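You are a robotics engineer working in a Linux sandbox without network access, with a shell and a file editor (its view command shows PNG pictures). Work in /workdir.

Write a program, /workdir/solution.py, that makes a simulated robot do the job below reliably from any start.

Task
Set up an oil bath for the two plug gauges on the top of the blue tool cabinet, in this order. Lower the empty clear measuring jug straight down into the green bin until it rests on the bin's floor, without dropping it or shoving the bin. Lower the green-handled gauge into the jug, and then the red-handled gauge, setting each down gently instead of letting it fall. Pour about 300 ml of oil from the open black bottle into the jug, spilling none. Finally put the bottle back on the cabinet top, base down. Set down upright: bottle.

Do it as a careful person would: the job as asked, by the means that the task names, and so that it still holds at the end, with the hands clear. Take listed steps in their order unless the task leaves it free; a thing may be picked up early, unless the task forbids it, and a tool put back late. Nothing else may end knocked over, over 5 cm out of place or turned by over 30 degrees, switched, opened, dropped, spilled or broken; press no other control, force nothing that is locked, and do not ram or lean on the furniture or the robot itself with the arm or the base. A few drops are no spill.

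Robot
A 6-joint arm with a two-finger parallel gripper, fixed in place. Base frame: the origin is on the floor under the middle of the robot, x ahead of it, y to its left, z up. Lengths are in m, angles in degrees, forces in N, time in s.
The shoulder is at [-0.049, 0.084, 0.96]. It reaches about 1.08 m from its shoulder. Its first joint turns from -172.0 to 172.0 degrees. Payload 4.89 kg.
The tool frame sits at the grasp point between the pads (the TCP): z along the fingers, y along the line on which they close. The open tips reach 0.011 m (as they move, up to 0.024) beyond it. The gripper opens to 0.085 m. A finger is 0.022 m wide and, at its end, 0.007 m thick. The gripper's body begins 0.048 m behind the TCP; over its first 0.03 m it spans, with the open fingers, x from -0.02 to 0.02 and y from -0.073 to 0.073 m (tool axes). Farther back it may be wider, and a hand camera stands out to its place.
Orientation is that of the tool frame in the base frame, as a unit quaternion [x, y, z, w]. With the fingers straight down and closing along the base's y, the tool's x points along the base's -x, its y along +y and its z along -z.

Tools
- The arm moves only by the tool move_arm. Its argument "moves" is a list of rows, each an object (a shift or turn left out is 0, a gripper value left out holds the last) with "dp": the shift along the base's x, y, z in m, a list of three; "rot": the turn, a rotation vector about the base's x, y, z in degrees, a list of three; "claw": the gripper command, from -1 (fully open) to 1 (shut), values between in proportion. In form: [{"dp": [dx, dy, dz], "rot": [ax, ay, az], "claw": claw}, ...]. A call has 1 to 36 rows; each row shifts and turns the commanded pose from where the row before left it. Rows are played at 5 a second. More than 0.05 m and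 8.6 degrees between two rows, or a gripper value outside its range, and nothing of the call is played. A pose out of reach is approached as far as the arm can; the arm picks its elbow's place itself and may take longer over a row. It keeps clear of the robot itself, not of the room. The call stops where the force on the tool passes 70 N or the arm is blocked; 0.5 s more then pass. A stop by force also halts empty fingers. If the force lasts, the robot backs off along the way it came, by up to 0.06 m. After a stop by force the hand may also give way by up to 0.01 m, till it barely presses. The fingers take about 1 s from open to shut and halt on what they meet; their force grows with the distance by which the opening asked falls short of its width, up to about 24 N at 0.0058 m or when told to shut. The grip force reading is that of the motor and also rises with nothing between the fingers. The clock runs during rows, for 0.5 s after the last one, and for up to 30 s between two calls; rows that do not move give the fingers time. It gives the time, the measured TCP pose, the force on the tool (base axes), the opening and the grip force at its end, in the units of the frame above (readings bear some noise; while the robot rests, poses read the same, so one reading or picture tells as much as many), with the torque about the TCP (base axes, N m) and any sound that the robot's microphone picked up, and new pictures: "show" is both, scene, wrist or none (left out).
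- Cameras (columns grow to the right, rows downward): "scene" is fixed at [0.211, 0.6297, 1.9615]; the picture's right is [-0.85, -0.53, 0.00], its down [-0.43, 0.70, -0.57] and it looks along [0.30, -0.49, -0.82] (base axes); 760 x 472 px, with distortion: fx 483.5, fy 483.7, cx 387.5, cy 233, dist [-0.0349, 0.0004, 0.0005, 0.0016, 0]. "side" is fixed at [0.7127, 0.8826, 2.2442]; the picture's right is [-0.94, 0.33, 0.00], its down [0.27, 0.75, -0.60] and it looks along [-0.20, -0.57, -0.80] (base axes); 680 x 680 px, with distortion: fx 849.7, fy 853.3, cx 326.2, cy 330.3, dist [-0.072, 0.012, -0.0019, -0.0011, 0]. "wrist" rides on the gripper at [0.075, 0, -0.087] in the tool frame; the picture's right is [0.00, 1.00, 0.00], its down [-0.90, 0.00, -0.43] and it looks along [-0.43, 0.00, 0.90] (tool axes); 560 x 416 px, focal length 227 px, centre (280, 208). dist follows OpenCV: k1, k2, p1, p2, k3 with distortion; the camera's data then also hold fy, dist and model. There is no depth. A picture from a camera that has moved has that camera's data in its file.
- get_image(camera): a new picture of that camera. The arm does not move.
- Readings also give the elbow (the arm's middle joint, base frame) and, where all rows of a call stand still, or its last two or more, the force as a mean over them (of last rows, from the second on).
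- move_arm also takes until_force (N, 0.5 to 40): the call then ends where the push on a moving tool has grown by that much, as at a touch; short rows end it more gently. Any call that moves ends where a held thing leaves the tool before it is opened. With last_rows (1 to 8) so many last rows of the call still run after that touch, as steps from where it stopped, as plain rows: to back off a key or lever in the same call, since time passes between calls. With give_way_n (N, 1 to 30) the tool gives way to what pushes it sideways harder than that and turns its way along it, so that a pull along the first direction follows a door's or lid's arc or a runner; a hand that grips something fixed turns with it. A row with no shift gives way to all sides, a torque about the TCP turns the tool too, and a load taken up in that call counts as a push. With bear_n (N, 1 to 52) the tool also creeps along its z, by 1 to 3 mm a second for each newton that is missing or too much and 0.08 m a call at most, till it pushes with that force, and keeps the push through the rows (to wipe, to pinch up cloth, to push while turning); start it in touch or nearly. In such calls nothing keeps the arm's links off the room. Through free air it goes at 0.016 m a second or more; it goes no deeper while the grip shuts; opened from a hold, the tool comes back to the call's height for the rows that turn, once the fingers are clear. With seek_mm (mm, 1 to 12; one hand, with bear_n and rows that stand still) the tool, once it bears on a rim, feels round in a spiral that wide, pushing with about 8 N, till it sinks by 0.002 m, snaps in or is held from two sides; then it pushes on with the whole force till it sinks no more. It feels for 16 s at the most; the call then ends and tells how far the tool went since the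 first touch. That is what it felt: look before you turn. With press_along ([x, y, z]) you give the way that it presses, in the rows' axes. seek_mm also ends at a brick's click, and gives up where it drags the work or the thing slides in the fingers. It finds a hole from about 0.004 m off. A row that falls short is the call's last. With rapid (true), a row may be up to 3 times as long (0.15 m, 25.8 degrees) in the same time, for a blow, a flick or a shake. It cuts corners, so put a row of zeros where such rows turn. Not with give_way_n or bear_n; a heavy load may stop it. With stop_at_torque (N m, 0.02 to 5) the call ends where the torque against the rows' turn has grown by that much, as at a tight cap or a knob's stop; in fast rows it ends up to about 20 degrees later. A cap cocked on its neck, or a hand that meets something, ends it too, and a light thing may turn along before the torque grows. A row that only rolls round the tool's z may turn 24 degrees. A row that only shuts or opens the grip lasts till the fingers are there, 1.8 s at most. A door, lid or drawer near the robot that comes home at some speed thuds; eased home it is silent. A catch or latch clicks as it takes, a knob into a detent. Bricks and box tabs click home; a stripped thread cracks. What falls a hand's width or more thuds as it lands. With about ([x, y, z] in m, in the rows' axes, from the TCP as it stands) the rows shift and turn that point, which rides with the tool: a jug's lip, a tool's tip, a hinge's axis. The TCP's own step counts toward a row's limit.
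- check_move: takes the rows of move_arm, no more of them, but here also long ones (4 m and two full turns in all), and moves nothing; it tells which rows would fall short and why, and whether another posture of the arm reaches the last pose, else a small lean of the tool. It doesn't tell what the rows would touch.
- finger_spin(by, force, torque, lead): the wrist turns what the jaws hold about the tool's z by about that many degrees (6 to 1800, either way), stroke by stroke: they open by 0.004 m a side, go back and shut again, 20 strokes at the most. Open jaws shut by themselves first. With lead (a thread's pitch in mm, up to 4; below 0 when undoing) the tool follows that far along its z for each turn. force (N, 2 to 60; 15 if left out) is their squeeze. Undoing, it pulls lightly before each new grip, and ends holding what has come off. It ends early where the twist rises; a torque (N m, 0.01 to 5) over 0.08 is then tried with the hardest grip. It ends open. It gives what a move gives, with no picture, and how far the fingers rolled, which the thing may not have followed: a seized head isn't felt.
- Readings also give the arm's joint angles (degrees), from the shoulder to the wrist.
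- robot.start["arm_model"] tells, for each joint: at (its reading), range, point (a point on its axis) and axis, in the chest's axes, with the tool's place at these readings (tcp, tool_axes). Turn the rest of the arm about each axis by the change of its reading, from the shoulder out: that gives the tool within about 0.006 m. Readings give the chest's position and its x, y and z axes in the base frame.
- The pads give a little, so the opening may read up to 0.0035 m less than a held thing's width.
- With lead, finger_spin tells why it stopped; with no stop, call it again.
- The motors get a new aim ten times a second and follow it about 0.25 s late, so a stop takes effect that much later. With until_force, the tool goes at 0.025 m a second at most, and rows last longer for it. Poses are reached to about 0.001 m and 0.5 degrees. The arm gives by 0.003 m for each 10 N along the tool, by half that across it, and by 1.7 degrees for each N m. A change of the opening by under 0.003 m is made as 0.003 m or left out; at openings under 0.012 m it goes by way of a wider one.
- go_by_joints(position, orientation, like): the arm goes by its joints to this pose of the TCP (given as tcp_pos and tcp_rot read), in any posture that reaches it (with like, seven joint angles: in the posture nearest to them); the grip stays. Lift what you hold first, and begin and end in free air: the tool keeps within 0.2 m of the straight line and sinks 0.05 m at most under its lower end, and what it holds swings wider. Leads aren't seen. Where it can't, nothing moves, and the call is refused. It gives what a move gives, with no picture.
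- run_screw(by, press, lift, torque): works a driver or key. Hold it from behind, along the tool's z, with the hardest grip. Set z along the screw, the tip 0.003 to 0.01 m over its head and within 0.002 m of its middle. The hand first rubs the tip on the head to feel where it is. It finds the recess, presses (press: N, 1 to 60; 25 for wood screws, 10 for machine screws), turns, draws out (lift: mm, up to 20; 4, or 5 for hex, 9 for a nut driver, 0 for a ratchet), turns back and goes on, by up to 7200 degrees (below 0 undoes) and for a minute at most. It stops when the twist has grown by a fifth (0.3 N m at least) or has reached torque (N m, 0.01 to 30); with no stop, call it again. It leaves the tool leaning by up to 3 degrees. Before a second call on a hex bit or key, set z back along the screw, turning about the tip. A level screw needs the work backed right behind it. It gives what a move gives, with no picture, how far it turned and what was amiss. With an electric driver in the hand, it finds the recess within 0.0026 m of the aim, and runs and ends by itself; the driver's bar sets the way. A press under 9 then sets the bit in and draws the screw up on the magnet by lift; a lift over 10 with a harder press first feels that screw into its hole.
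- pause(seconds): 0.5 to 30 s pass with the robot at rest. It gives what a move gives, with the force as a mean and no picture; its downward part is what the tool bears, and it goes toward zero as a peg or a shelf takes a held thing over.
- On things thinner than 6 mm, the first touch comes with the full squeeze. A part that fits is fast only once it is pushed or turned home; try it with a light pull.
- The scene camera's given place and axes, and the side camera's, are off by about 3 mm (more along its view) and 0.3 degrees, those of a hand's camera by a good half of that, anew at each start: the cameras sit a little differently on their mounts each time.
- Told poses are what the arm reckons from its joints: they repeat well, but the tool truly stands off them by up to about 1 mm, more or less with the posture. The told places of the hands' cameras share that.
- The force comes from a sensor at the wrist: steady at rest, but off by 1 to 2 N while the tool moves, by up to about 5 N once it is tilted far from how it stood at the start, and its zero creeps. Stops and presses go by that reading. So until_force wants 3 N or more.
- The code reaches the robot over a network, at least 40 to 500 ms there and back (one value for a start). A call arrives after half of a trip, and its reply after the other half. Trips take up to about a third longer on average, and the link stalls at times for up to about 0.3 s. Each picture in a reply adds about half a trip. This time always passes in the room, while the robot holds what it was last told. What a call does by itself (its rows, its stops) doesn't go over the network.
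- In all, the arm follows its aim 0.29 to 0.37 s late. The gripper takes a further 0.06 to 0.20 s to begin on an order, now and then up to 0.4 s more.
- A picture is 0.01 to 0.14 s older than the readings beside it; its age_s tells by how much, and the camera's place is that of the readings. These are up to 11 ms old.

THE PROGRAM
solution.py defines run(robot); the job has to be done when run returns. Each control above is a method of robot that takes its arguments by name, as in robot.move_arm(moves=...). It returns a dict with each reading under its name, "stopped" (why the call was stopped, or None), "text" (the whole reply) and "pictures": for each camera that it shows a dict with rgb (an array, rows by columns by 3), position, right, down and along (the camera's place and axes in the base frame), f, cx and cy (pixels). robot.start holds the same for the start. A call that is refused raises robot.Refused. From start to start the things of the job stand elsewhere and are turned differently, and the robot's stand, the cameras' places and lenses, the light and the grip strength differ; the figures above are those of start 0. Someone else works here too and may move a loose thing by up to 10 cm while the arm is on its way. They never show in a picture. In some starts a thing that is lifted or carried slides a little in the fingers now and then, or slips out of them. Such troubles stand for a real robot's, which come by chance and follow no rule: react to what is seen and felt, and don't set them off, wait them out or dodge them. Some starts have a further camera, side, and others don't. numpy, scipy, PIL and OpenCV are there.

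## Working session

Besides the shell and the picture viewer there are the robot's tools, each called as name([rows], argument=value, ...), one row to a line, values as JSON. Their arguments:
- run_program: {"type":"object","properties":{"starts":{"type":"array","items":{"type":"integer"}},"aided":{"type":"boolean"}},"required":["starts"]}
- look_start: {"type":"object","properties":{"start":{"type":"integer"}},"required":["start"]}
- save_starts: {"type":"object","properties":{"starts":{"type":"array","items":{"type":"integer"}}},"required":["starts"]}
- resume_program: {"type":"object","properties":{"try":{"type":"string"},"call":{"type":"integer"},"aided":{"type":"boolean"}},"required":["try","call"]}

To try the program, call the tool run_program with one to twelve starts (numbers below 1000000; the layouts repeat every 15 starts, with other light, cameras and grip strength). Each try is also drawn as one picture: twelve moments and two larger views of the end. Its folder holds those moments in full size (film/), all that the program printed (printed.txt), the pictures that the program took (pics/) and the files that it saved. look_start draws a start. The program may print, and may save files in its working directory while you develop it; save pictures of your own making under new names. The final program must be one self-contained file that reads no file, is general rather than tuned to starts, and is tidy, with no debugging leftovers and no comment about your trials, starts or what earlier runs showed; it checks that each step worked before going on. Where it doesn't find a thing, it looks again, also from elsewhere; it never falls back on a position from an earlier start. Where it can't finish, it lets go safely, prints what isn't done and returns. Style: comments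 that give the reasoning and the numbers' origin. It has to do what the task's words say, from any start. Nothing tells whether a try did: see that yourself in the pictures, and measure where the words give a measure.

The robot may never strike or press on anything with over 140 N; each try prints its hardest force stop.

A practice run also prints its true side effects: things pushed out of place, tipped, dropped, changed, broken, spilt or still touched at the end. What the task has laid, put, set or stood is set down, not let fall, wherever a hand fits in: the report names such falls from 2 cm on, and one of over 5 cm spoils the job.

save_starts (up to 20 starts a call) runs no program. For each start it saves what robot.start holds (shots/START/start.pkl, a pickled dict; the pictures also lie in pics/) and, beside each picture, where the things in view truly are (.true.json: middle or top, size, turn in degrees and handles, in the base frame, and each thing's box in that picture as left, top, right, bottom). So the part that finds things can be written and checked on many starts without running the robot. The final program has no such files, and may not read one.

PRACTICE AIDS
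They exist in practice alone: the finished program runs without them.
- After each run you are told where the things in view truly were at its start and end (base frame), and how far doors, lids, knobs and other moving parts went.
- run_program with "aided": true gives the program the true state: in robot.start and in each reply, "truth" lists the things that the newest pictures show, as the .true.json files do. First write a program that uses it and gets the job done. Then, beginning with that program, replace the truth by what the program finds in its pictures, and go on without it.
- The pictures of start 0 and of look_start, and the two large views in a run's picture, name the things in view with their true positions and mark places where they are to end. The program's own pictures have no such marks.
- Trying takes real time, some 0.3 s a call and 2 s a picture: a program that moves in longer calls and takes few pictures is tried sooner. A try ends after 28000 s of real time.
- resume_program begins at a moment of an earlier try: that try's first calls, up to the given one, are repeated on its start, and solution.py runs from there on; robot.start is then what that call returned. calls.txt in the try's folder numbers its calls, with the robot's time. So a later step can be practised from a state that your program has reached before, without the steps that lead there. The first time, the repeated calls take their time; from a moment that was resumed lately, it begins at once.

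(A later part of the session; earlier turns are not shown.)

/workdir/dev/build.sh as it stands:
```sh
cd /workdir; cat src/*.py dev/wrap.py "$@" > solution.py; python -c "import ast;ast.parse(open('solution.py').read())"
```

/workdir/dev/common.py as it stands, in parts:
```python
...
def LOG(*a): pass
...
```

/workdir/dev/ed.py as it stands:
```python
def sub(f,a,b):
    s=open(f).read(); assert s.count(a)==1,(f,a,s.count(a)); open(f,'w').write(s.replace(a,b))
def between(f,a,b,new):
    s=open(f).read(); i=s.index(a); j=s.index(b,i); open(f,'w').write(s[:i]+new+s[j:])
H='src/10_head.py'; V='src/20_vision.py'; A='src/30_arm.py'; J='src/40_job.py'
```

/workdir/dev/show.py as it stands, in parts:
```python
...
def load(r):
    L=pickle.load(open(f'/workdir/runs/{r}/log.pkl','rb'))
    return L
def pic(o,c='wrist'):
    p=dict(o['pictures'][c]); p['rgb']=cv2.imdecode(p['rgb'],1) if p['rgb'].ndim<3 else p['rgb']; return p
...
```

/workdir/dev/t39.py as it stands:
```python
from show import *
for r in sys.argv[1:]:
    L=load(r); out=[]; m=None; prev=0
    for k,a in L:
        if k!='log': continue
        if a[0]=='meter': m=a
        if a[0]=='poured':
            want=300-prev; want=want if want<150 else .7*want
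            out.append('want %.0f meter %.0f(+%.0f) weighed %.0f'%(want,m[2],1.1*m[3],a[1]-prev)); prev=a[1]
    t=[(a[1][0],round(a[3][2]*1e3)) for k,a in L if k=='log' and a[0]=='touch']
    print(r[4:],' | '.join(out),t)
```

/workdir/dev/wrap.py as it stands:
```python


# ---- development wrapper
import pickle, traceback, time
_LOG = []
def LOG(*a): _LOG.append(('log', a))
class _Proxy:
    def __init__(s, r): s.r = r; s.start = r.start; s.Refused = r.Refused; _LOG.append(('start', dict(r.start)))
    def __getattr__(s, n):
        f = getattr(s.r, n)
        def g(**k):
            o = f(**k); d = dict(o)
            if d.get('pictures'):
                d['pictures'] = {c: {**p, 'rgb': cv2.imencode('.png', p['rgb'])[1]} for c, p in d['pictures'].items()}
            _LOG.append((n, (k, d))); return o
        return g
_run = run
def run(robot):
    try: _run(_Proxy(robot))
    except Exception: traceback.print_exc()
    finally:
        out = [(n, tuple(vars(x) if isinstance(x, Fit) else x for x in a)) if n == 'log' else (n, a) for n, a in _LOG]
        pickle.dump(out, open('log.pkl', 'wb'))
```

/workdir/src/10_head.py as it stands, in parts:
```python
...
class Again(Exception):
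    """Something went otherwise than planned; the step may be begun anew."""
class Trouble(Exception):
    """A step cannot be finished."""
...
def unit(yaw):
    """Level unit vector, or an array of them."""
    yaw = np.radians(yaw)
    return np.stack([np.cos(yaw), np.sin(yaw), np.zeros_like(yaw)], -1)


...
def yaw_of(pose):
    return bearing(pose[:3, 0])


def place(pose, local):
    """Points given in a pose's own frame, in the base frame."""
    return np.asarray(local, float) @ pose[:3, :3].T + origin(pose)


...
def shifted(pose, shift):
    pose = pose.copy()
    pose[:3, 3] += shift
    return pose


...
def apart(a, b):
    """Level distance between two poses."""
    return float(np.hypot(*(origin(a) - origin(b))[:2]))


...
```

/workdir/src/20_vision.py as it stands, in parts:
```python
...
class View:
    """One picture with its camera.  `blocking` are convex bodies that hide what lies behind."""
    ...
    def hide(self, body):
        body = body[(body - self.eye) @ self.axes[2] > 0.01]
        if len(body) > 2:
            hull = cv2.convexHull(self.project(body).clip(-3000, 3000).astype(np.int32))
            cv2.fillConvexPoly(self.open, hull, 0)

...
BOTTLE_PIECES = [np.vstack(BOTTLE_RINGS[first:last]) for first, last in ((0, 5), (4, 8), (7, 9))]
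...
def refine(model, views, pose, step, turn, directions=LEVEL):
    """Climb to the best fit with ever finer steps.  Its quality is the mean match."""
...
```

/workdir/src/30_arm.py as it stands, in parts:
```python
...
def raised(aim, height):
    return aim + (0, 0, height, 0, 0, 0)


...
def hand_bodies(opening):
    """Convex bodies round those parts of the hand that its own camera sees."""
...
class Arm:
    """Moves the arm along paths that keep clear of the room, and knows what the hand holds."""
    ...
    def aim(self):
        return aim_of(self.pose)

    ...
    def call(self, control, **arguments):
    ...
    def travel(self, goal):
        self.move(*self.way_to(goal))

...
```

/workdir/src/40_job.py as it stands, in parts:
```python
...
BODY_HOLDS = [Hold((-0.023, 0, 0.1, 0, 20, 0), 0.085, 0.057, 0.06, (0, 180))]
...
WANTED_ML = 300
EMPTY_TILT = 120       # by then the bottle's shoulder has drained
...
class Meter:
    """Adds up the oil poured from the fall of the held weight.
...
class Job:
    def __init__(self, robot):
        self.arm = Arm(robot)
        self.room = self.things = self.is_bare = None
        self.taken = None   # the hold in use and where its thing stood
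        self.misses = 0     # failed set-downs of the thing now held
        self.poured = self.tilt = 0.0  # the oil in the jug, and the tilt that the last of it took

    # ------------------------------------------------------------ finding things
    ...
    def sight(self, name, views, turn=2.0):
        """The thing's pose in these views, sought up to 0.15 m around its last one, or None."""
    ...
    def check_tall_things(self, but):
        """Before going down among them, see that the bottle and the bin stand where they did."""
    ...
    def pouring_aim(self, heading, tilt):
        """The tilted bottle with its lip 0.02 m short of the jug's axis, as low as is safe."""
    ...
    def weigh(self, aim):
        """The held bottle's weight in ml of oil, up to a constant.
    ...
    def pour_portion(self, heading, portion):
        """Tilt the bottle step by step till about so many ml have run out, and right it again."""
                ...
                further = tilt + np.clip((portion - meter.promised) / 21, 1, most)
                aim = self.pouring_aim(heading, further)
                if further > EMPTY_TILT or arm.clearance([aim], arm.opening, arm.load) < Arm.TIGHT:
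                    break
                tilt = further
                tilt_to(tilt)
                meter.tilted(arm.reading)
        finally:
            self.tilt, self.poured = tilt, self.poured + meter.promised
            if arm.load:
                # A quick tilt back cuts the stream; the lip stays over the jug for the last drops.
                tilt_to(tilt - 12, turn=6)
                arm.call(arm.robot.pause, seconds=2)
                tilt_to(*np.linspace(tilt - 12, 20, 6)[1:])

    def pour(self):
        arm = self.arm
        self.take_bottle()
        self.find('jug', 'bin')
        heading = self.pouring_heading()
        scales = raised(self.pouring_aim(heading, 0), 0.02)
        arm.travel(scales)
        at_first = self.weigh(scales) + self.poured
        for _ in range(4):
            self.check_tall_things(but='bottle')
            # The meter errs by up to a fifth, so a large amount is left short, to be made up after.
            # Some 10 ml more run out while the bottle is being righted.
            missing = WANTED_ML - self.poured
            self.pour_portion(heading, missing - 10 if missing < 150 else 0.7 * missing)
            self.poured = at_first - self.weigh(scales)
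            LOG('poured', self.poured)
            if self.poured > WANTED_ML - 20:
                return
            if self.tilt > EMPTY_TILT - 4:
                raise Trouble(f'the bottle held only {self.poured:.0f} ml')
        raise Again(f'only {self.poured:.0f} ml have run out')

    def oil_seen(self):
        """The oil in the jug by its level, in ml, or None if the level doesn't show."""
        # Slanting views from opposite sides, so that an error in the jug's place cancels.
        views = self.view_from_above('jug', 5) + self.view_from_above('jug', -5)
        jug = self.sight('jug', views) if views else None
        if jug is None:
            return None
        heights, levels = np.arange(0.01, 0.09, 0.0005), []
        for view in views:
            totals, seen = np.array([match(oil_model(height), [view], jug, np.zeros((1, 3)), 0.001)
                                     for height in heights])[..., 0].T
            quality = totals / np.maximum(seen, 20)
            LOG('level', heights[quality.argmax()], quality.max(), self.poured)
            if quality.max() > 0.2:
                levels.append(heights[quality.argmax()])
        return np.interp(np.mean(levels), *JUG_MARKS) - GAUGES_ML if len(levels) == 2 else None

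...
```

run_program(starts=[100,101,102,103,104,105,106,107,108,109,110,111], aided=false)

```text
start 100: the program ran to its end; ended at 520 s after 305 calls; force stops 0; side effects: none; picture: runs/024_start100/film.png
truly, at the start (base frame, m): measuring jug middle [0.481, 0.238, 1.032], turned -35.0 degrees; parts bin middle [0.582, -0.089, 1.022], turned -101.0 degrees; green plug gauge middle [0.8, 0.238, 1.008], turned -159.0 degrees; red plug gauge middle [0.816, 0.34, 1.008], turned -103.0 degrees; motor oil bottle middle [0.51, 0.068, 1.071], turned 0.0 degrees; tool cabinet top top [0.618, 0.07, 0.96], turned -90.0 degrees
truly, at the end (base frame, m): measuring jug middle [0.581, -0.092, 1.036], turned 169.0 degrees; parts bin middle [0.582, -0.089, 1.022], turned -101.0 degrees; green plug gauge middle [0.599, -0.069, 1.016], turned -73.0 degrees; red plug gauge middle [0.591, -0.118, 1.016], turned 168.0 degrees; motor oil bottle middle [0.477, 0.152, 1.071], turned -149.0 degrees; tool cabinet top top [0.618, 0.07, 0.96], turned -90.0 degrees; ink pad middle [0.68, 0.128, 0.968], turned -90.0 degrees; rubber stamp middle [0.68, 0.268, 0.999], turned -90.0 degrees; lid middle [0.78, 0.068, 0.971], turned -90.0 degrees; top tool cabinet drawer middle [0.516, 0.07, 0.863], slid to 0.0 (shut 0.0, open 0.375)
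truly, parts that move: top tool cabinet drawer slides from 0 (shut) to 375 (open) mm: 0 at the start, 0 to 0 on the way, 0 at the end; second tool cabinet drawer slides from 0 (shut) to 375 (open) mm: 0 at the start, 0 to 0 on the way, 0 at the end; third tool cabinet drawer slides from 0 (shut) to 375 (open) mm: 0 at the start, 0 to 0 on the way, 0 at the end
Oil by weight: 320 ml; by its level: 316 ml
Done.

start 101: the program ran to its end; ended at 472 s after 272 calls; force stops 0; side effects: none; picture: runs/024_start101/film.png
truly, at the start (base frame, m): measuring jug middle [0.476, 0.281, 1.032], turned 32.0 degrees; parts bin middle [0.56, -0.129, 1.022], turned 88.0 degrees; green plug gauge middle [0.693, 0.329, 1.008], turned -49.0 degrees; red plug gauge middle [0.771, 0.201, 1.008], turned -110.0 degrees; motor oil bottle middle [0.438, 0.095, 1.071], turned 156.0 degrees; tool cabinet top top [0.568, 0.07, 0.96], turned -90.0 degrees
truly, at the end (base frame, m): measuring jug middle [0.556, -0.116, 1.036], turned -3.0 degrees; parts bin middle [0.56, -0.129, 1.022], turned 88.0 degrees; green plug gauge middle [0.541, -0.137, 1.016], turned -141.0 degrees; red plug gauge middle [0.541, -0.091, 1.016], turned -19.0 degrees; motor oil bottle middle [0.435, 0.096, 1.071], turned 156.0 degrees; tool cabinet top top [0.568, 0.07, 0.96], turned -90.0 degrees; ink pad middle [0.63, 0.079, 0.968], turned -90.0 degrees; rubber stamp middle [0.63, 0.219, 0.999], turned -90.0 degrees; lid middle [0.73, 0.019, 0.971], turned -90.0 degrees; top tool cabinet drawer middle [0.466, 0.07, 0.863], slid to 0.0 (shut 0.0, open 0.375)
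truly, parts that move: top tool cabinet drawer slides from 0 (shut) to 375 (open) mm: 0 at the start, 0 to 0 on the way, 0 at the end; second tool cabinet drawer slides from 0 (shut) to 375 (open) mm: 0 at the start, 0 to 0 on the way, 0 at the end; third tool cabinet drawer slides from 0 (shut) to 375 (open) mm: 0 at the start, 0 to 0 on the way, 0 at the end
Oil by weight: 326 ml; by its level: 344 ml
Done.

start 102: the program ran to its end; ended at 415 s after 271 calls; force stops 0; side effects: none; picture: runs/024_start102/film.png
truly, at the start (base frame, m): measuring jug middle [0.466, 0.281, 1.032], turned 3.0 degrees; parts bin middle [0.472, -0.13, 1.022], turned 94.0 degrees; green plug gauge middle [0.584, 0.385, 1.008], turned -71.0 degrees; red plug gauge middle [0.705, 0.366, 1.008], turned 177.0 degrees; motor oil bottle middle [0.431, 0.04, 1.071], turned 60.0 degrees; tool cabinet top top [0.568, 0.07, 0.96], turned -90.0 degrees
truly, at the end (base frame, m): measuring jug middle [0.468, -0.129, 1.036], turned 4.0 degrees; parts bin middle [0.472, -0.13, 1.022], turned 94.0 degrees; green plug gauge middle [0.451, -0.106, 1.016], turned 23.0 degrees; red plug gauge middle [0.448, -0.151, 1.016], turned 71.0 degrees; motor oil bottle middle [0.43, 0.038, 1.071], turned 60.0 degrees; tool cabinet top top [0.568, 0.07, 0.96], turned -90.0 degrees; ink pad middle [0.658, 0.11, 0.968], turned -90.0 degrees; rubber stamp middle [0.658, 0.25, 0.999], turned -90.0 degrees; top tool cabinet drawer middle [0.466, 0.07, 0.863], slid to 0.0 (shut 0.0, open 0.375); lid middle [0.758, 0.05, 0.971], turned -90.0 degrees
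truly, parts that move: top tool cabinet drawer slides from 0 (shut) to 375 (open) mm: 0 at the start, 0 to 0 on the way, 0 at the end; second tool cabinet drawer slides from 0 (shut) to 375 (open) mm: 0 at the start, 0 to 0 on the way, 0 at the end; third tool cabinet drawer slides from 0 (shut) to 375 (open) mm: 0 at the start, 0 to 0 on the way, 0 at the end
Oil by weight: 301 ml; by its level: 323 ml
Done.

start 103: the program ran to its end; ended at 563 s after 364 calls; force stops 0; side effects: none; picture: runs/024_start103/film.png
truly, at the start (base frame, m): measuring jug middle [0.461, 0.307, 1.032], turned -105.0 degrees; parts bin middle [0.664, -0.069, 1.022], turned 3.0 degrees; green plug gauge middle [0.81, 0.285, 1.008], turned -135.0 degrees; red plug gauge middle [0.628, 0.333, 1.008], turned 6.0 degrees; motor oil bottle middle [0.453, 0.024, 1.071], turned 95.0 degrees; tool cabinet top top [0.618, 0.12, 0.96], turned -90.0 degrees; box of panel pins middle [0.462, -0.441, 1.398], turned -85.0 degrees; penetrating oil can middle [0.46, -0.577, 1.453], turned -97.0 degrees
truly, at the end (base frame, m): measuring jug middle [0.665, -0.067, 1.036], turned -88.0 degrees; parts bin middle [0.664, -0.069, 1.022], turned 3.0 degrees; green plug gauge middle [0.687, -0.052, 1.016], turned -145.0 degrees; red plug gauge middle [0.643, -0.056, 1.016], turned -169.0 degrees; motor oil bottle middle [0.453, 0.021, 1.071], turned 94.0 degrees; tool cabinet top top [0.618, 0.12, 0.96], turned -90.0 degrees; ink pad middle [0.68, 0.121, 0.968], turned -90.0 degrees; rubber stamp middle [0.68, 0.261, 0.999], turned -90.0 degrees; lid middle [0.78, 0.061, 0.971], turned -90.0 degrees; top tool cabinet drawer middle [0.516, 0.12, 0.863], slid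 to 0.0 (shut 0.0, open 0.375)
truly, parts that move: top tool cabinet drawer slides from 0 (shut) to 375 (open) mm: 0 at the start, 0 to 0 on the way, 0 at the end; second tool cabinet drawer slides from 0 (shut) to 375 (open) mm: 0 at the start, 0 to 0 on the way, 0 at the end; third tool cabinet drawer slides from 0 (shut) to 375 (open) mm: 0 at the start, 0 to 0 on the way, 0 at the end
Oil by weight: 291 ml; by its level: 294 ml
Done.

start 104: the program ran to its end; ended at 479 s after 273 calls; force stops 0; side effects: none; picture: runs/024_start104/film.png
truly, at the start (base frame, m): measuring jug middle [0.173, 0.535, 1.032], turned 135.0 degrees; parts bin middle [0.535, 0.427, 1.022], turned -43.0 degrees; green plug gauge middle [0.447, 0.741, 1.008], turned 45.0 degrees; red plug gauge middle [0.52, 0.702, 1.008], turned -117.0 degrees; motor oil bottle middle [0.336, 0.463, 1.071], turned -46.0 degrees; tool cabinet top top [0.423, 0.522, 0.96], turned -45.0 degrees
truly, at the end (base frame, m): measuring jug middle [0.535, 0.426, 1.036], turned -132.0 degrees; parts bin middle [0.535, 0.427, 1.022], turned -43.0 degrees; green plug gauge middle [0.527, 0.451, 1.016], turned 139.0 degrees; red plug gauge middle [0.561, 0.421, 1.016], turned 165.0 degrees; motor oil bottle middle [0.237, 0.504, 1.071], turned 90.0 degrees; tool cabinet top top [0.423, 0.522, 0.96], turned -45.0 degrees; ink pad middle [0.456, 0.612, 0.968], turned -45.0 degrees; rubber stamp middle [0.358, 0.711, 0.999], turned -45.0 degrees; lid middle [0.57, 0.641, 0.971], turned -45.0 degrees; top tool cabinet drawer middle [0.35, 0.45, 0.863], slid to 0.0 (shut 0.0, open 0.375)
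truly, parts that move: top tool cabinet drawer slides from 0 (shut) to 375 (open) mm: 0 at the start, 0 to 0 on the way, 0 at the end; second tool cabinet drawer slides from 0 (shut) to 375 (open) mm: 0 at the start, 0 to 0 on the way, 0 at the end; third tool cabinet drawer slides from 0 (shut) to 375 (open) mm: 0 at the start, 0 to 0 on the way, 0 at the end
Oil by weight: 284 ml; by its level: 306 ml
Done.

start 105: the program ran to its end; ended at 455 s after 278 calls; force stops 0; side effects: none; picture: runs/024_start105/film.png
truly, at the start (base frame, m): measuring jug middle [0.484, 0.28, 1.032], turned -90.0 degrees; parts bin middle [0.555, -0.091, 1.022], turned -178.0 degrees; green plug gauge middle [0.681, 0.345, 1.008], turned 97.0 degrees; red plug gauge middle [0.767, 0.294, 1.008], turned 8.0 degrees; motor oil bottle middle [0.498, 0.104, 1.071], turned 157.0 degrees; tool cabinet top top [0.618, 0.12, 0.96], turned -90.0 degrees
truly, at the end (base frame, m): measuring jug middle [0.556, -0.088, 1.036], turned 91.0 degrees; parts bin middle [0.555, -0.091, 1.022], turned -178.0 degrees; green plug gauge middle [0.579, -0.102, 1.016], turned 84.0 degrees; red plug gauge middle [0.534, -0.101, 1.016], turned -170.0 degrees; motor oil bottle middle [0.495, 0.104, 1.071], turned 156.0 degrees; tool cabinet top top [0.618, 0.12, 0.96], turned -90.0 degrees; ink pad middle [0.68, 0.135, 0.968], turned -90.0 degrees; rubber stamp middle [0.68, 0.275, 0.999], turned -90.0 degrees; lid middle [0.78, 0.075, 0.971], turned -90.0 degrees; top tool cabinet drawer middle [0.516, 0.12, 0.863], slid to 0.0 (shut 0.0, open 0.375)
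truly, parts that move: top tool cabinet drawer slides from 0 (shut) to 375 (open) mm: 0 at the start, 0 to 0 on the way, 0 at the end; second tool cabinet drawer slides from 0 (shut) to 375 (open) mm: 0 at the start, 0 to 0 on the way, 0 at the end; third tool cabinet drawer slides from 0 (shut) to 375 (open) mm: 0 at the start, 0 to 0 on the way, 0 at the end
Oil by weight: 319 ml; by its level: 329 ml
Done.

start 106: the program ran to its end; ended at 561 s after 341 calls; force stops 0; side effects: none; picture: runs/024_start106/film.png
truly, at the start (base frame, m): measuring jug middle [0.476, 0.366, 1.032], turned 86.0 degrees; parts bin middle [0.603, -0.13, 1.022], turned 92.0 degrees; green plug gauge middle [0.767, 0.285, 1.008], turned 37.0 degrees; red plug gauge middle [0.697, 0.349, 1.008], turned 76.0 degrees; motor oil bottle middle [0.446, 0.16, 1.071], turned -75.0 degrees; tool cabinet top top [0.618, 0.12, 0.96], turned -90.0 degrees
truly, at the end (base frame, m): measuring jug middle [0.602, -0.13, 1.036], turned 0.0 degrees; parts bin middle [0.603, -0.13, 1.022], turned 92.0 degrees; green plug gauge middle [0.573, -0.145, 1.016], turned -104.0 degrees; red plug gauge middle [0.606, -0.117, 1.016], turned 127.0 degrees; motor oil bottle middle [0.445, 0.159, 1.071], turned -75.0 degrees; tool cabinet top top [0.618, 0.12, 0.96], turned -90.0 degrees; ink pad middle [0.645, 0.16, 0.968], turned -90.0 degrees; lid middle [0.745, 0.1, 0.971], turned -90.0 degrees; rubber stamp middle [0.645, 0.3, 0.999], turned -90.0 degrees; top tool cabinet drawer middle [0.516, 0.12, 0.863], slid to 0.0 (shut 0.0, open 0.375)
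truly, parts that move: top tool cabinet drawer slides from 0 (shut) to 375 (open) mm: 0 at the start, 0 to 0 on the way, 0 at the end; second tool cabinet drawer slides from 0 (shut) to 375 (open) mm: 0 at the start, 0 to 0 on the way, 0 at the end; third tool cabinet drawer slides from 0 (shut) to 375 (open) mm: 0 at the start, 0 to 0 on the way, 0 at the end
Oil by weight: 298 ml; by its level: 312 ml
Done.

start 107: the program ran to its end; ended at 478 s after 314 calls; force stops 0; side effects: none; picture: runs/024_start107/film.png
truly, at the start (base frame, m): measuring jug middle [0.531, 0.264, 1.032], turned 99.0 degrees; parts bin middle [0.651, -0.133, 1.022], turned 98.0 degrees; green plug gauge middle [0.804, 0.262, 1.008], turned 69.0 degrees; red plug gauge middle [0.853, 0.323, 1.008], turned 64.0 degrees; motor oil bottle middle [0.555, 0.09, 1.071], turned 134.0 degrees; tool cabinet top top [0.668, 0.07, 0.96], turned -90.0 degrees
truly, at the end (base frame, m): measuring jug middle [0.651, -0.13, 1.036], turned 8.0 degrees; parts bin middle [0.651, -0.133, 1.022], turned 98.0 degrees; green plug gauge middle [0.639, -0.153, 1.016], turned -13.0 degrees; red plug gauge middle [0.635, -0.108, 1.016], turned 162.0 degrees; motor oil bottle middle [0.546, 0.193, 1.071], turned 151.0 degrees; tool cabinet top top [0.668, 0.07, 0.96], turned -90.0 degrees; ink pad middle [0.73, 0.072, 0.968], turned -90.0 degrees; rubber stamp middle [0.73, 0.212, 0.999], turned -90.0 degrees; lid middle [0.83, 0.012, 0.971], turned -90.0 degrees; top tool cabinet drawer middle [0.566, 0.07, 0.863], slid to 0.0 (shut 0.0, open 0.375)
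truly, parts that move: top tool cabinet drawer slides from 0 (shut) to 375 (open) mm: 0 at the start, 0 to 0 on the way, 0 at the end; second tool cabinet drawer slides from 0 (shut) to 375 (open) mm: 0 at the start, 0 to 0 on the way, 0 at the end; third tool cabinet drawer slides from 0 (shut) to 375 (open) mm: 0 at the start, 0 to 0 on the way, 0 at the end
Oil by weight: 318 ml; by its level: 310 ml
Done.

start 108: the program ran to its end; ended at 543 s after 320 calls; force stops 0; side effects: none; picture: runs/024_start108/film.png
truly, at the start (base frame, m): measuring jug middle [0.486, 0.288, 1.032], turned -117.0 degrees; parts bin middle [0.593, -0.15, 1.022], turned -90.0 degrees; green plug gauge middle [0.727, 0.318, 1.008], turned -45.0 degrees; red plug gauge middle [0.755, 0.228, 1.008], turned 148.0 degrees; motor oil bottle middle [0.652, -0.03, 1.071], turned 1.0 degrees; tool cabinet top top [0.618, 0.07, 0.96], turned -90.0 degrees
truly, at the end (base frame, m): measuring jug middle [0.593, -0.149, 1.036], turned -180.0 degrees; parts bin middle [0.593, -0.15, 1.022], turned -90.0 degrees; green plug gauge middle [0.623, -0.164, 1.016], turned -76.0 degrees; red plug gauge middle [0.592, -0.131, 1.016], turned -83.0 degrees; motor oil bottle middle [0.577, 0.084, 1.071], turned -89.0 degrees; tool cabinet top top [0.618, 0.07, 0.96], turned -90.0 degrees; ink pad middle [0.703, 0.11, 0.968], turned -90.0 degrees; lid middle [0.803, 0.05, 0.971], turned -90.0 degrees; rubber stamp middle [0.703, 0.25, 0.999], turned -90.0 degrees; top tool cabinet drawer middle [0.516, 0.07, 0.863], slid to 0.0 (shut 0.0, open 0.375)
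truly, parts that move: top tool cabinet drawer slides from 0 (shut) to 375 (open) mm: 0 at the start, 0 to 0 on the way, 0 at the end; second tool cabinet drawer slides from 0 (shut) to 375 (open) mm: 0 at the start, 0 to 0 on the way, 0 at the end; third tool cabinet drawer slides from 0 (shut) to 375 (open) mm: 0 at the start, 0 to 0 on the way, 0 at the end
lowering the jug into the bin: the measuring jug has been moved
Oil by weight: 298 ml; by its level: 318 ml
Done.

start 109: the program ran to its end; ended at 492 s after 267 calls; force stops 0; side effects: none; picture: runs/024_start109/film.png
truly, at the start (base frame, m): measuring jug middle [0.474, 0.375, 1.032], turned 110.0 degrees; parts bin middle [0.65, -0.129, 1.022], turned 84.0 degrees; green plug gauge middle [0.804, 0.239, 1.008], turned 3.0 degrees; red plug gauge middle [0.789, 0.37, 1.008], turned -128.0 degrees; motor oil bottle middle [0.471, 0.182, 1.071], turned 13.0 degrees; tool cabinet top top [0.618, 0.12, 0.96], turned -90.0 degrees
truly, at the end (base frame, m): measuring jug middle [0.648, -0.127, 1.036], turned -5.0 degrees; parts bin middle [0.65, -0.129, 1.022], turned 84.0 degrees; green plug gauge middle [0.618, -0.138, 1.016], turned -136.0 degrees; red plug gauge middle [0.653, -0.115, 1.016], turned -100.0 degrees; motor oil bottle middle [0.471, 0.182, 1.071], turned 13.0 degrees; tool cabinet top top [0.618, 0.12, 0.96], turned -90.0 degrees; ink pad middle [0.658, 0.16, 0.968], turned -90.0 degrees; lid middle [0.758, 0.1, 0.971], turned -90.0 degrees; rubber stamp middle [0.658, 0.3, 0.999], turned -90.0 degrees; top tool cabinet drawer middle [0.516, 0.12, 0.863], slid to 0.0 (shut 0.0, open 0.375)
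truly, parts that move: top tool cabinet drawer slides from 0 (shut) to 375 (open) mm: 0 at the start, 0 to 0 on the way, 0 at the end; second tool cabinet drawer slides from 0 (shut) to 375 (open) mm: 0 at the start, 0 to 0 on the way, 0 at the end; third tool cabinet drawer slides from 0 (shut) to 375 (open) mm: 0 at the start, 0 to 0 on the way, 0 at the end
Oil by weight: 299 ml; by its level: 329 ml
Done.

start 110: the program ran to its end; ended at 448 s after 280 calls; force stops 0; side effects: none; picture: runs/024_start110/film.png
truly, at the start (base frame, m): measuring jug middle [0.505, 0.269, 1.032], turned 116.0 degrees; parts bin middle [0.587, -0.197, 1.022], turned -83.0 degrees; green plug gauge middle [0.786, 0.26, 1.008], turned 108.0 degrees; red plug gauge middle [0.763, 0.202, 1.008], turned 159.0 degrees; motor oil bottle middle [0.464, 0.091, 1.071], turned -161.0 degrees; tool cabinet top top [0.618, 0.02, 0.96], turned -90.0 degrees
truly, at the end (base frame, m): measuring jug middle [0.586, -0.195, 1.036], turned 8.0 degrees; parts bin middle [0.587, -0.197, 1.022], turned -83.0 degrees; green plug gauge middle [0.576, -0.217, 1.016], turned 6.0 degrees; red plug gauge middle [0.57, -0.174, 1.016], turned -109.0 degrees; motor oil bottle middle [0.464, 0.091, 1.071], turned -162.0 degrees; tool cabinet top top [0.618, 0.02, 0.96], turned -90.0 degrees; ink pad middle [0.68, 0.089, 0.968], turned -90.0 degrees; lid middle [0.78, 0.029, 0.971], turned -90.0 degrees; rubber stamp middle [0.68, 0.229, 0.999], turned -90.0 degrees; top tool cabinet drawer middle [0.516, 0.02, 0.863], slid to 0.0 (shut 0.0, open 0.375)
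truly, parts that move: top tool cabinet drawer slides from 0 (shut) to 375 (open) mm: 0 at the start, 0 to 0 on the way, 0 at the end; second tool cabinet drawer slides from 0 (shut) to 375 (open) mm: 0 at the start, 0 to 0 on the way, 0 at the end; third tool cabinet drawer slides from 0 (shut) to 375 (open) mm: 0 at the start, 0 to 0 on the way, 0 at the end
Oil by weight: 292 ml; by its level: 296 ml
Done.

start 111: the program ran to its end; ended at 502 s after 307 calls; force stops 0; side effects: none; picture: runs/024_start111/film.png
truly, at the start (base frame, m): measuring jug middle [0.496, 0.264, 1.032], turned -175.0 degrees; parts bin middle [0.687, -0.19, 1.022], turned 118.0 degrees; green plug gauge middle [0.803, 0.188, 1.008], turned 131.0 degrees; red plug gauge middle [0.76, 0.083, 1.008], turned 53.0 degrees; motor oil bottle middle [0.468, -0.089, 1.071], turned -41.0 degrees; tool cabinet top top [0.618, 0.02, 0.96], turned -90.0 degrees
truly, at the end (base frame, m): measuring jug middle [0.683, -0.19, 1.036], turned 29.0 degrees; parts bin middle [0.687, -0.19, 1.022], turned 118.0 degrees; green plug gauge middle [0.682, -0.215, 1.016], turned 74.0 degrees; red plug gauge middle [0.656, -0.174, 1.016], turned 174.0 degrees; motor oil bottle middle [0.496, 0.021, 1.071], turned -104.0 degrees; tool cabinet top top [0.618, 0.02, 0.96], turned -90.0 degrees; lid middle [0.723, 0.0, 0.971], turned -90.0 degrees; ink pad middle [0.623, 0.06, 0.968], turned -90.0 degrees; rubber stamp middle [0.623, 0.2, 0.999], turned -90.0 degrees; top tool cabinet drawer middle [0.516, 0.02, 0.863], slid to 0.0 (shut 0.0, open 0.375)
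truly, parts that move: top tool cabinet drawer slides from 0 (shut) to 375 (open) mm: 0 at the start, 0 to 0 on the way, 0 at the end; second tool cabinet drawer slides from 0 (shut) to 375 (open) mm: 0 at the start, 0 to 0 on the way, 0 at the end; third tool cabinet drawer slides from 0 (shut) to 375 (open) mm: 0 at the start, 0 to 0 on the way, 0 at the end
Oil by weight: 293 ml; by its level: 300 ml
Done.
```

View /workdir/runs/024_start108/film.png

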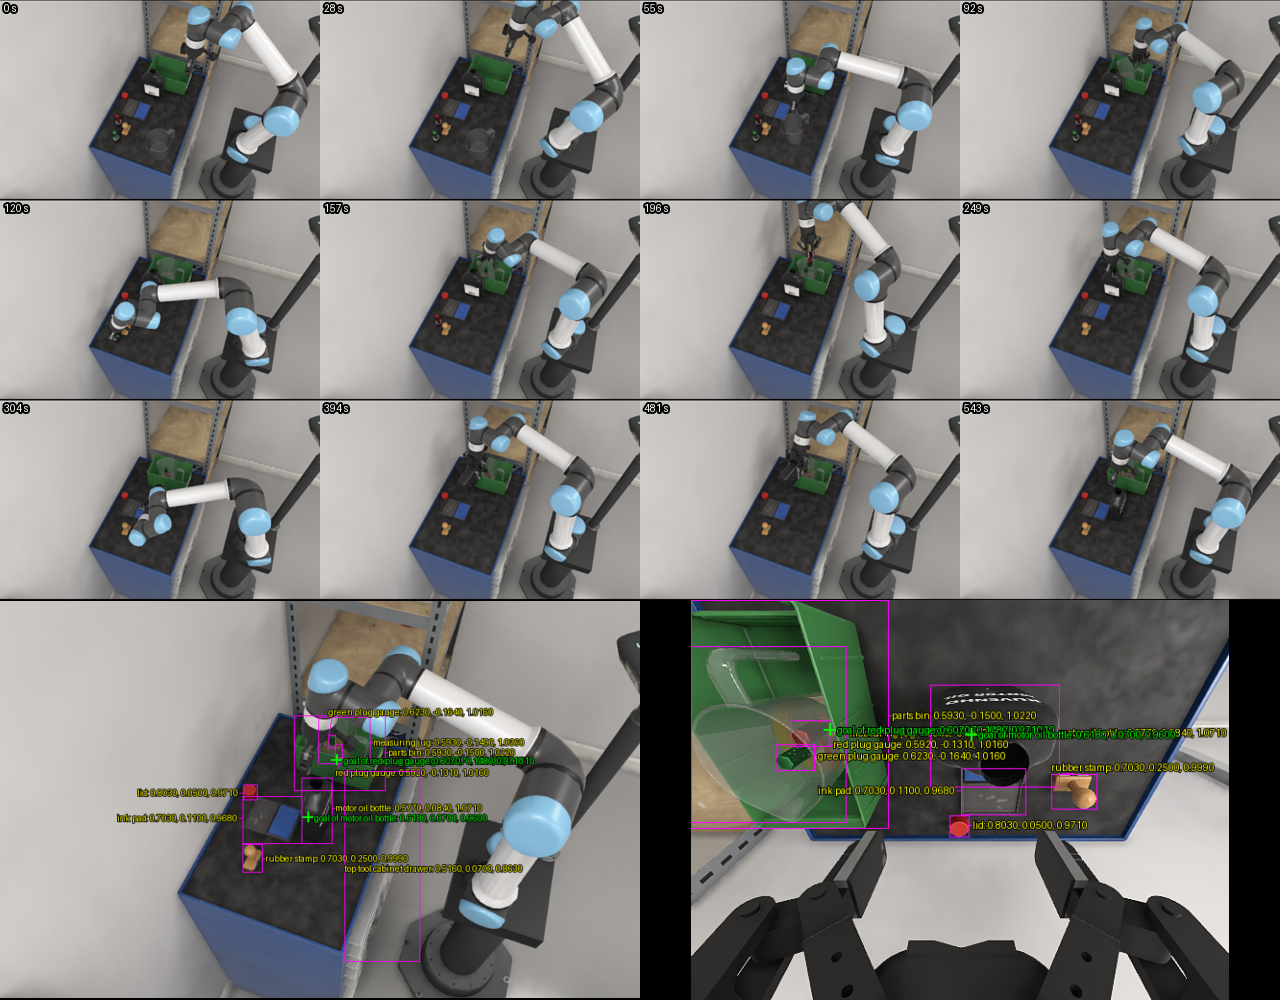

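```bash
cd /workdir; cp -r src dev/src_024; cd dev; python t39.py $(ls ../runs | grep -E '^024') | cut -c1-200; cat slides.py
```

```text
start100 want 210 meter 220(+5) weighed 224 | want 76 meter 67(+2) weighed 96 [('j', 3), ('g', 0), ('r', 0), ('b', -2), ('b', -1)]
start101 want 210 meter 201(+4) weighed 210 | want 90 meter 86(+1) weighed 117 [('j', 6), ('g', 0), ('r', 0), ('b', -2)]
start102 want 210 meter 203(+5) weighed 192 | want 108 meter 104(+6) weighed 109 [('j', 1), ('g', 1), ('r', 1), ('b', -1)]
start103 want 210 meter 207(+4) weighed 165 | want 135 meter 132(+4) weighed 108 | want 26 meter 21(+2) weighed 17 [('j', 1), ('g', -1), ('r', 0), ('b', -2)]
start104 want 210 meter 204(+7) weighed 196 | want 104 meter 106(+4) weighed 88 [('j', 0), ('g', 1), ('r', 0), ('b', -2)]
start105 want 210 meter 196(+4) weighed 197 | want 103 meter 108(+4) weighed 121 [('j', 1), ('g', 0), ('r', 0), ('b', -1)]
start106 want 210 meter 220(+3) weighed 231 | want 69 meter 62(+3) weighed 48 | want 22 meter 28(+3) weighed 19 [('j', 1), ('g', -1), ('r', -1), ('b', -3)]
start107 want 210 meter 224(+5) weighed 243 | want 57 meter 56(+3) weighed 75 [('j', 0), ('g', -1), ('r', 1), ('b', -1), ('b', -1)]
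start108 want 210 meter 201(+6) weighed 169 | want 131 meter 138(+4) weighed 129 [('j', 3), ('g', 0), ('r', 0), ('b', -2), ('b', -2)]
start109 want 210 meter 222(+2) weighed 217 | want 83 meter 73(+4) weighed 82 [('j', 0), ('g', 0), ('r', 1), ('b', -1)]
start110 want 210 meter 198(+5) weighed 206 | want 94 meter 96(+3) weighed 86 [('j', 1), ('g', -1), ('r', 1), ('b', -3)]
start111 want 210 meter 204(+7) weighed 215 | want 85 meter 81(+2) weighed 77 [('j', 1), ('g', 0), ('r', 0), ('b', -3), ('b', 0)]
from show import *
# true place of the held thing in the tool frame at each grip look
for r in sys.argv[1:]:
    L=load(r); raw={}; out=[]; prev=None; n=0
    for k,a in L:
        if k=='start': continue
        if k!='log':
            n+=1; raw={x['name']:x for x in a[1].get('truth') or []} or raw
            if 'tcp_rot' in a[1]: P=tcp_pose(a[1])
        elif a[0]=='grip' and FULL[a[1]] in raw:
            x=raw[FULL[a[1]]]; nm,f,q,last=a[1:]; d=(np.array(x['centre'])-place(last,CEN[nm]))@P[:3,:3]*1e3; dt=x['tilt']-abs(tiltof(last))
            if prev is None or prev[0]!=nm: prev=(nm,d,dt); out.append(f'\n  {nm} {n}: {np.round(d[[0,2]])} {dt:.0f}')
            elif np.abs(d-prev[1]).max()>3.5 or abs(dt-prev[2])>3.5: prev=(nm,d,dt); out.append(f'-> {n}: {np.round(d[[0,2]])} {dt:.0f} (fit {np.linalg.norm(place(f,CEN[nm])-x["centre"])*1e3:.0f})')
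    s=' '.join(out); print(r,*[l for l in s.split('\n') if '->' in l or max(map(abs,map(float,l[l.find('[')+1:l.find(']')].split()))) > 6] if True else '',sep=' |') if False else print(r,*[l for l in s.split('\n') if '->' in l],sep=' |')
```

```bash
cd /workdir; cat > dev/inject1.py <<'EOF'

# ---- fault injection (development only)
_seen = set()
def _once(key):
    if key in _seen: return False
    _seen.add(key); print('   [inject]', key); return True
_move = Arm.move
def _m(self, *aims, **o):
    # let the thing go 15 mm into its first lift, then shut the fingers again, as after a slip
    if self.load and o.get('step') == 0.01 and len(aims) == 1 and aims[0][2] > self.aim[2] + .03 and _once('slip ' + self.load.name):
        w = self.load.width
        self.robot.move_arm(moves=[{'dp': [0, 0, .008]}] * 2)
        self.robot.move_arm(moves=[{'claw': 1 - 2 * (w + .012) / .085}, {}, {}])
        if self.load.name == 'bottle': self.reading = self.robot.move_arm(moves=[{}]); self.reading['opening'] = 0.0; self.call(lambda: self.reading)
        self.robot.move_arm(moves=[{'dp': [0, 0, .01]}] * 2)
        self.call(self.robot.move_arm, moves=[{'claw': 1}, {}])
    return _move(self, *aims, **o)
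Arm.move = _m
_ctt = Job.check_tall_things
def _c(self, but):
    # the bin (with what is in it) is believed 7 cm off, as if it had just been moved
    nm = self.arm.load.name
    if (nm != 'bottle' or self.taken[0] in BODY_HOLDS) and nm != 'red' and _once('bin ' + nm):
        d = 0.07 * unit(yaw_of(self.room.cabinet) + 60)
        for k in ['bin'] + ['jug'] * (nm != 'jug') + ['green', 'red'] * (nm == 'bottle'): self.things[k] = shifted(self.things[k], d)
    return _ctt(self, but)
Job.check_tall_things = _c
_read = Meter.read
def _r(self, reading):
    _read(self, reading)
    if self.poured > 90 and _once('pour broken off'): raise Again('injected')
Meter.read = _r
_pb = Job.put_back
def _p(self):
    if _once('spot taken'): self.misses = 1
    return _pb(self)
Job.put_back = _p
EOF
bash dev/build.sh dev/inject1.py
```

```text
(no output)
```

run_program(starts=[1,7,14], aided=true)

```text
start 1: the program ran to its end; ended at 722 s after 444 calls; force stops 0; side effects: none; picture: runs/025_start1/film.png
truly, at the start (base frame, m): measuring jug middle [0.476, 0.366, 1.032], turned 86.0 degrees; parts bin middle [0.603, -0.13, 1.022], turned 92.0 degrees; green plug gauge middle [0.767, 0.285, 1.008], turned 37.0 degrees; red plug gauge middle [0.697, 0.349, 1.008], turned 76.0 degrees; motor oil bottle middle [0.446, 0.16, 1.071], turned -75.0 degrees; tool cabinet top top [0.618, 0.12, 0.96], turned -90.0 degrees
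truly, at the end (base frame, m): measuring jug middle [0.599, -0.129, 1.036], turned 1.0 degrees; parts bin middle [0.603, -0.13, 1.022], turned 92.0 degrees; green plug gauge middle [0.571, -0.144, 1.016], turned -105.0 degrees; red plug gauge middle [0.605, -0.115, 1.016], turned 128.0 degrees; motor oil bottle middle [0.502, 0.067, 1.071], turned -151.0 degrees; tool cabinet top top [0.618, 0.12, 0.96], turned -90.0 degrees; ink pad middle [0.645, 0.16, 0.968], turned -90.0 degrees; lid middle [0.745, 0.1, 0.971], turned -90.0 degrees; rubber stamp middle [0.645, 0.3, 0.999], turned -90.0 degrees; top tool cabinet drawer middle [0.516, 0.12, 0.863], slid to 0.0 (shut 0.0, open 0.375)
truly, parts that move: top tool cabinet drawer slides from 0 (shut) to 375 (open) mm: 0 at the start, 0 to 0 on the way, 0 at the end; second tool cabinet drawer slides from 0 (shut) to 375 (open) mm: 0 at the start, 0 to 0 on the way, 0 at the end; third tool cabinet drawer slides from 0 (shut) to 375 (open) mm: 0 at the start, 0 to 0 on the way, 0 at the end
   [inject] slip jug
lowering the jug into the bin: the measuring jug slipped out of the fingers
   [inject] bin jug
lowering the jug into the bin: the green bin has been moved
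   [inject] slip green
lowering the green gauge into the jug: the green gauge slipped out of the fingers
   [inject] bin green
lowering the green gauge into the jug: the green bin has been moved
   [inject] slip red
lowering the red gauge into the jug: the red gauge slipped out of the fingers
   [inject] slip bottle
pouring the oil: the oil bottle slipped out of the fingers
   [inject] bin bottle
pouring the oil: the green bin has been moved
   [inject] pour broken off
pouring the oil: injected
   [inject] spot taken
Oil by weight: 291 ml; by its level: 290 ml
Done.

start 7: the program ran to its end; ended at 725 s after 484 calls; force stops 0; side effects: none; picture: runs/025_start7/film.png
truly, at the start (base frame, m): measuring jug middle [0.505, 0.328, 1.032], turned 155.0 degrees; parts bin middle [0.587, -0.133, 1.022], turned -88.0 degrees; green plug gauge middle [0.732, 0.171, 1.008], turned -43.0 degrees; red plug gauge middle [0.716, 0.31, 1.008], turned -171.0 degrees; motor oil bottle middle [0.491, 0.047, 1.071], turned 143.0 degrees; tool cabinet top top [0.618, 0.07, 0.96], turned -90.0 degrees
truly, at the end (base frame, m): measuring jug middle [0.585, -0.136, 1.036], turned -179.0 degrees; parts bin middle [0.587, -0.133, 1.022], turned -88.0 degrees; green plug gauge middle [0.597, -0.118, 1.016], turned 62.0 degrees; red plug gauge middle [0.602, -0.166, 1.016], turned 123.0 degrees; motor oil bottle middle [0.456, 0.194, 1.071], turned 73.0 degrees; tool cabinet top top [0.618, 0.07, 0.96], turned -90.0 degrees; ink pad middle [0.68, 0.077, 0.968], turned -90.0 degrees; rubber stamp middle [0.68, 0.217, 0.999], turned -90.0 degrees; lid middle [0.78, 0.017, 0.971], turned -90.0 degrees; top tool cabinet drawer middle [0.516, 0.07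, 0.863], slid to 0.0 (shut 0.0, open 0.375)
truly, parts that move: top tool cabinet drawer slides from 0 (shut) to 375 (open) mm: 0 at the start, 0 to 0 on the way, 0 at the end; second tool cabinet drawer slides from 0 (shut) to 375 (open) mm: 0 at the start, 0 to 0 on the way, 0 at the end; third tool cabinet drawer slides from 0 (shut) to 375 (open) mm: 0 at the start, 0 to 0 on the way, 0 at the end
   [inject] slip jug
lowering the jug into the bin: the measuring jug slipped out of the fingers
   [inject] bin jug
lowering the jug into the bin: the green bin has been moved
   [inject] slip green
lowering the green gauge into the jug: the green gauge slipped out of the fingers
   [inject] bin green
lowering the green gauge into the jug: the green bin has been moved
   [inject] slip red
lowering the red gauge into the jug: the red gauge slipped out of the fingers
   [inject] slip bottle
pouring the oil: the oil bottle slipped out of the fingers
   [inject] bin bottle
pouring the oil: the green bin has been moved
   [inject] pour broken off
pouring the oil: injected
   [inject] spot taken
Oil by weight: 291 ml; by its level: 298 ml
Done.

start 14: the program ran to its end; ended at 738 s after 449 calls; force stops 0; side effects: none; picture: runs/025_start14/film.png
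truly, at the start (base frame, m): measuring jug middle [0.173, 0.535, 1.032], turned 135.0 degrees; parts bin middle [0.535, 0.427, 1.022], turned -43.0 degrees; green plug gauge middle [0.447, 0.741, 1.008], turned 45.0 degrees; red plug gauge middle [0.52, 0.702, 1.008], turned -117.0 degrees; motor oil bottle middle [0.336, 0.463, 1.071], turned -46.0 degrees; tool cabinet top top [0.423, 0.522, 0.96], turned -45.0 degrees
truly, at the end (base frame, m): measuring jug middle [0.538, 0.426, 1.036], turned -132.0 degrees; parts bin middle [0.535, 0.427, 1.022], turned -43.0 degrees; green plug gauge middle [0.529, 0.454, 1.016], turned 138.0 degrees; red plug gauge middle [0.562, 0.423, 1.016], turned 166.0 degrees; motor oil bottle middle [0.238, 0.503, 1.071], turned 89.0 degrees; tool cabinet top top [0.423, 0.522, 0.96], turned -45.0 degrees; ink pad middle [0.456, 0.612, 0.968], turned -45.0 degrees; rubber stamp middle [0.358, 0.711, 0.999], turned -45.0 degrees; lid middle [0.57, 0.641, 0.971], turned -45.0 degrees; top tool cabinet drawer middle [0.35, 0.45, 0.863], slid to 0.0 (shut 0.0, open 0.375)
truly, parts that move: top tool cabinet drawer slides from 0 (shut) to 375 (open) mm: 0 at the start, 0 to 0 on the way, 0 at the end; second tool cabinet drawer slides from 0 (shut) to 375 (open) mm: 0 at the start, 0 to 0 on the way, 0 at the end; third tool cabinet drawer slides from 0 (shut) to 375 (open) mm: 0 at the start, 0 to 0 on the way, 0 at the end
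   [inject] slip jug
lowering the jug into the bin: the measuring jug slipped out of the fingers
   [inject] bin jug
lowering the jug into the bin: the green bin has been moved
   [inject] slip green
lowering the green gauge into the jug: the green gauge slipped out of the fingers
   [inject] bin green
lowering the green gauge into the jug: the green bin has been moved
   [inject] slip red
lowering the red gauge into the jug: the red gauge slipped out of the fingers
   [inject] slip bottle
pouring the oil: the oil bottle slipped out of the fingers
   [inject] bin bottle
pouring the oil: the green bin has been moved
   [inject] pour broken off
pouring the oil: injected
   [inject] spot taken
Oil by weight: 285 ml; by its level: 252 ml
Done.
```

```bash
cd /workdir; python - <<'EOF'
import sys; sys.path.insert(0,'dev')
from ed import *
between(J,"        scales = raised(self.pouring_aim(heading, 0), 0.02)\n","    def oil_seen",
'''        # It is weighed upright over the jug, always at the pitch that it was taken with.
        scales = np.r_[raised(self.pouring_aim(heading, 0), 0.02)[:4], BODY_HOLDS[0].aim[4:]]
        arm.travel(scales)
        for _ in range(5):
            weight = self.weigh(scales)
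            if self.full is None:
                self.full = weight
            self.poured = self.full - weight
            LOG('poured', self.poured)
            missing = WANTED_ML - self.poured
            if missing < 20:  # about the least that can be poured at a time
                return
            if self.tilt > EMPTY_TILT - 4:
                raise Trouble(f'the bottle held only {self.poured:.0f} ml')
            self.check_tall_things(but='bottle')
            # The meter errs by up to a fifth, so a large amount is left short, to be made up after.
            # Some 10 ml more run out while the bottle is being righted.
            self.pour_portion(heading, missing - 10 if missing < 150 else 0.7 * missing)
        raise Again(f'only {self.poured:.0f} ml have run out')

''')
sub(J,"            self.tilt, self.poured = tilt, self.poured + meter.promised\n","            self.tilt = tilt\n")
sub(J,"        self.poured = self.tilt = 0.0  # the oil in the jug, and the tilt that the last of it took\n",
"        self.full = None    # the bottle's weight before any oil has run\n        self.poured = self.tilt = 0.0  # the oil in the jug, and the tilt that the last of it took\n")
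EOF
sed -n 1,25p dev/show.py | cut -c1-200
```

```text
from common import *
np.set_printoptions(suppress=True)
def load(r):
    L=pickle.load(open(f'/workdir/runs/{r}/log.pkl','rb'))
    return L
def pic(o,c='wrist'):
    p=dict(o['pictures'][c]); p['rgb']=cv2.imdecode(p['rgb'],1) if p['rgb'].ndim<3 else p['rgb']; return p
def tiltof(P): return np.degrees(np.arctan2(P[:3,2]@unit(bearing(P[:3,1])-90),P[2,2]))
CEN={'jug':(0.015,0,.0725),'bottle':(0,0,.1113),'green':(0,0,.0485),'red':(0,0,.0485)}
FULL={'jug':'measuring jug','bottle':'motor oil bottle','green':'green plug gauge','red':'red plug gauge'}
if __name__=='__main__':
  for r in sys.argv[2:]:
    L=load(r); T={}; raw={}; t=0; n=0; print('==',r); mode=sys.argv[1]
    for i,(k,a) in enumerate(L):
        if k=='start': T.update(truth_spots(a.get('truth') or []))
        elif k!='log':
            n+=1; o=a[1]; t=o.get('time_s',t); T.update(truth_spots(o.get('truth') or [])); raw.update({x['name']:x for x in o.get('truth') or []})
            if o.get('stopped') and 'as was asked' not in o['stopped']: print(n,t,'STOP',o['stopped'])
            if o.get('pictures'): cam=list(o['pictures'])[0][0]; pi=i
        elif a[0]=='sight' and 's' in mode:
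            nm,same,other,last=a[1:]; f=other if other['total']>1.15*same['total'] else same
            print(n,f'[{pi}]',cam,'sight',nm,'%.2f/%.2f'%(same['quality'],other['quality']),'moved %.0f'%(apart(f['pose'],last)*1e3),err(nm,f['pose'],T[nm]) if nm in T else '')
        elif a[0]=='grip' and 'g' in mode:
            nm,f,q,last=a[1:]; x=raw.get(FULL[nm])
            print(n,f'[{pi}]','grip',nm,'%.2f'%q,'tilt %.1f nominal %.1f'%(tiltof(f),tiltof(last)),'d',np.round((place(f,CEN[nm])-place(last,CEN[nm]))*1e3),*(('true',x['tilt'],np.round((place(f,CEN[nm
```

```bash
cd /workdir; cat > dev/t51.py <<'EOF'
# does the wrist picture at tilt 44 show the bin?
from show import *
rng=np.random.default_rng(0); ims=[]
for r in sys.argv[1:]:
    L=load(r); things={}; lastimg=None; done=False; weighed=False; cam=np.zeros(3)
    for k,a in L:
        if k=='start': start=a; continue
        if k!='log':
            if 'tcp_rot' in a[1]: rd=a[1]
            if k=='get_image' and a[0]['camera']=='wrist': lastimg=a[1]
        elif a[0]=='camera': cam=a[1]
        elif a[0]=='sight': things[a[1]]=a[4]
        elif a[0]=='weigh': weighed=True
        elif a[0]=='grip' and weighed and not done:
            done=True
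            class Rb: pass
            Rb.start=start; Jb=Job(Rb()); Jb.arm.reading=rd; P=Jb.arm.pose
            p=pic(lastimg); p['position']=p['position']-P[:3,:3]@cam
            v=View(p,[place(P,b) for b in hand_bodies(rd['opening'])])
            for piece in BOTTLE_PIECES: v.hide(place(a[2],piece*(1.05,1.1,1)))
            ims.append(p['rgb'][::2,::2,::-1]); out=[]
            for d in (0,.03,.06,.09):
                Jb.things=dict(things); Jb.things['bin']=shifted(things['bin'],d*unit(rng.uniform(0,360)))
                f=Jb.sight('bin',[v],turn=0.0)
                out.append('none' if f is None else '%.0f/%.0f'%(apart(f,things['bin'])*1e3,apart(f,Jb.things['bin'])*1e3))
            q=refine(bin_lines,[v],things['bin'],.003,0)
            print(r,'q %.2f seen %d'%(q.quality,q.seen),out)
cv2.imwrite('/tmp/a.png',np.vstack([np.hstack(ims[i:i+4]) for i in range(0,12,4)]))
EOF
cd dev; python t51.py $(ls ../runs | grep -E '^024')
```

```text
024_start100 q 0.40 seen 78 ['3/3', '3/30', '3/57', '3/87']
024_start101 q 0.00 seen 1 ['none', 'none', 'none', 'none']
024_start102 q 0.37 seen 80 ['1/1', 'none', 'none', 'none']
024_start103 q 0.47 seen 89 ['2/2', 'none', '2/58', '2/92']
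024_start104 q 0.04 seen 13 ['none', 'none', 'none', 'none']
024_start105 q 0.22 seen 37 ['none', 'none', 'none', 'none']
024_start106 q 0.40 seen 83 ['2/2', '2/30', '1/61', '1/91']
024_start107 q 0.07 seen 10 ['none', 'none', 'none', 'none']
024_start108 q 0.36 seen 75 ['1/1', 'none', 'none', 'none']
024_start109 q 0.09 seen 20 ['none', 'none', 'none', 'none']
024_start110 q 0.03 seen 4 ['none', 'none', 'none', 'none']
024_start111 q 0.10 seen 17 ['none', 'none', 'none', 'none']
```

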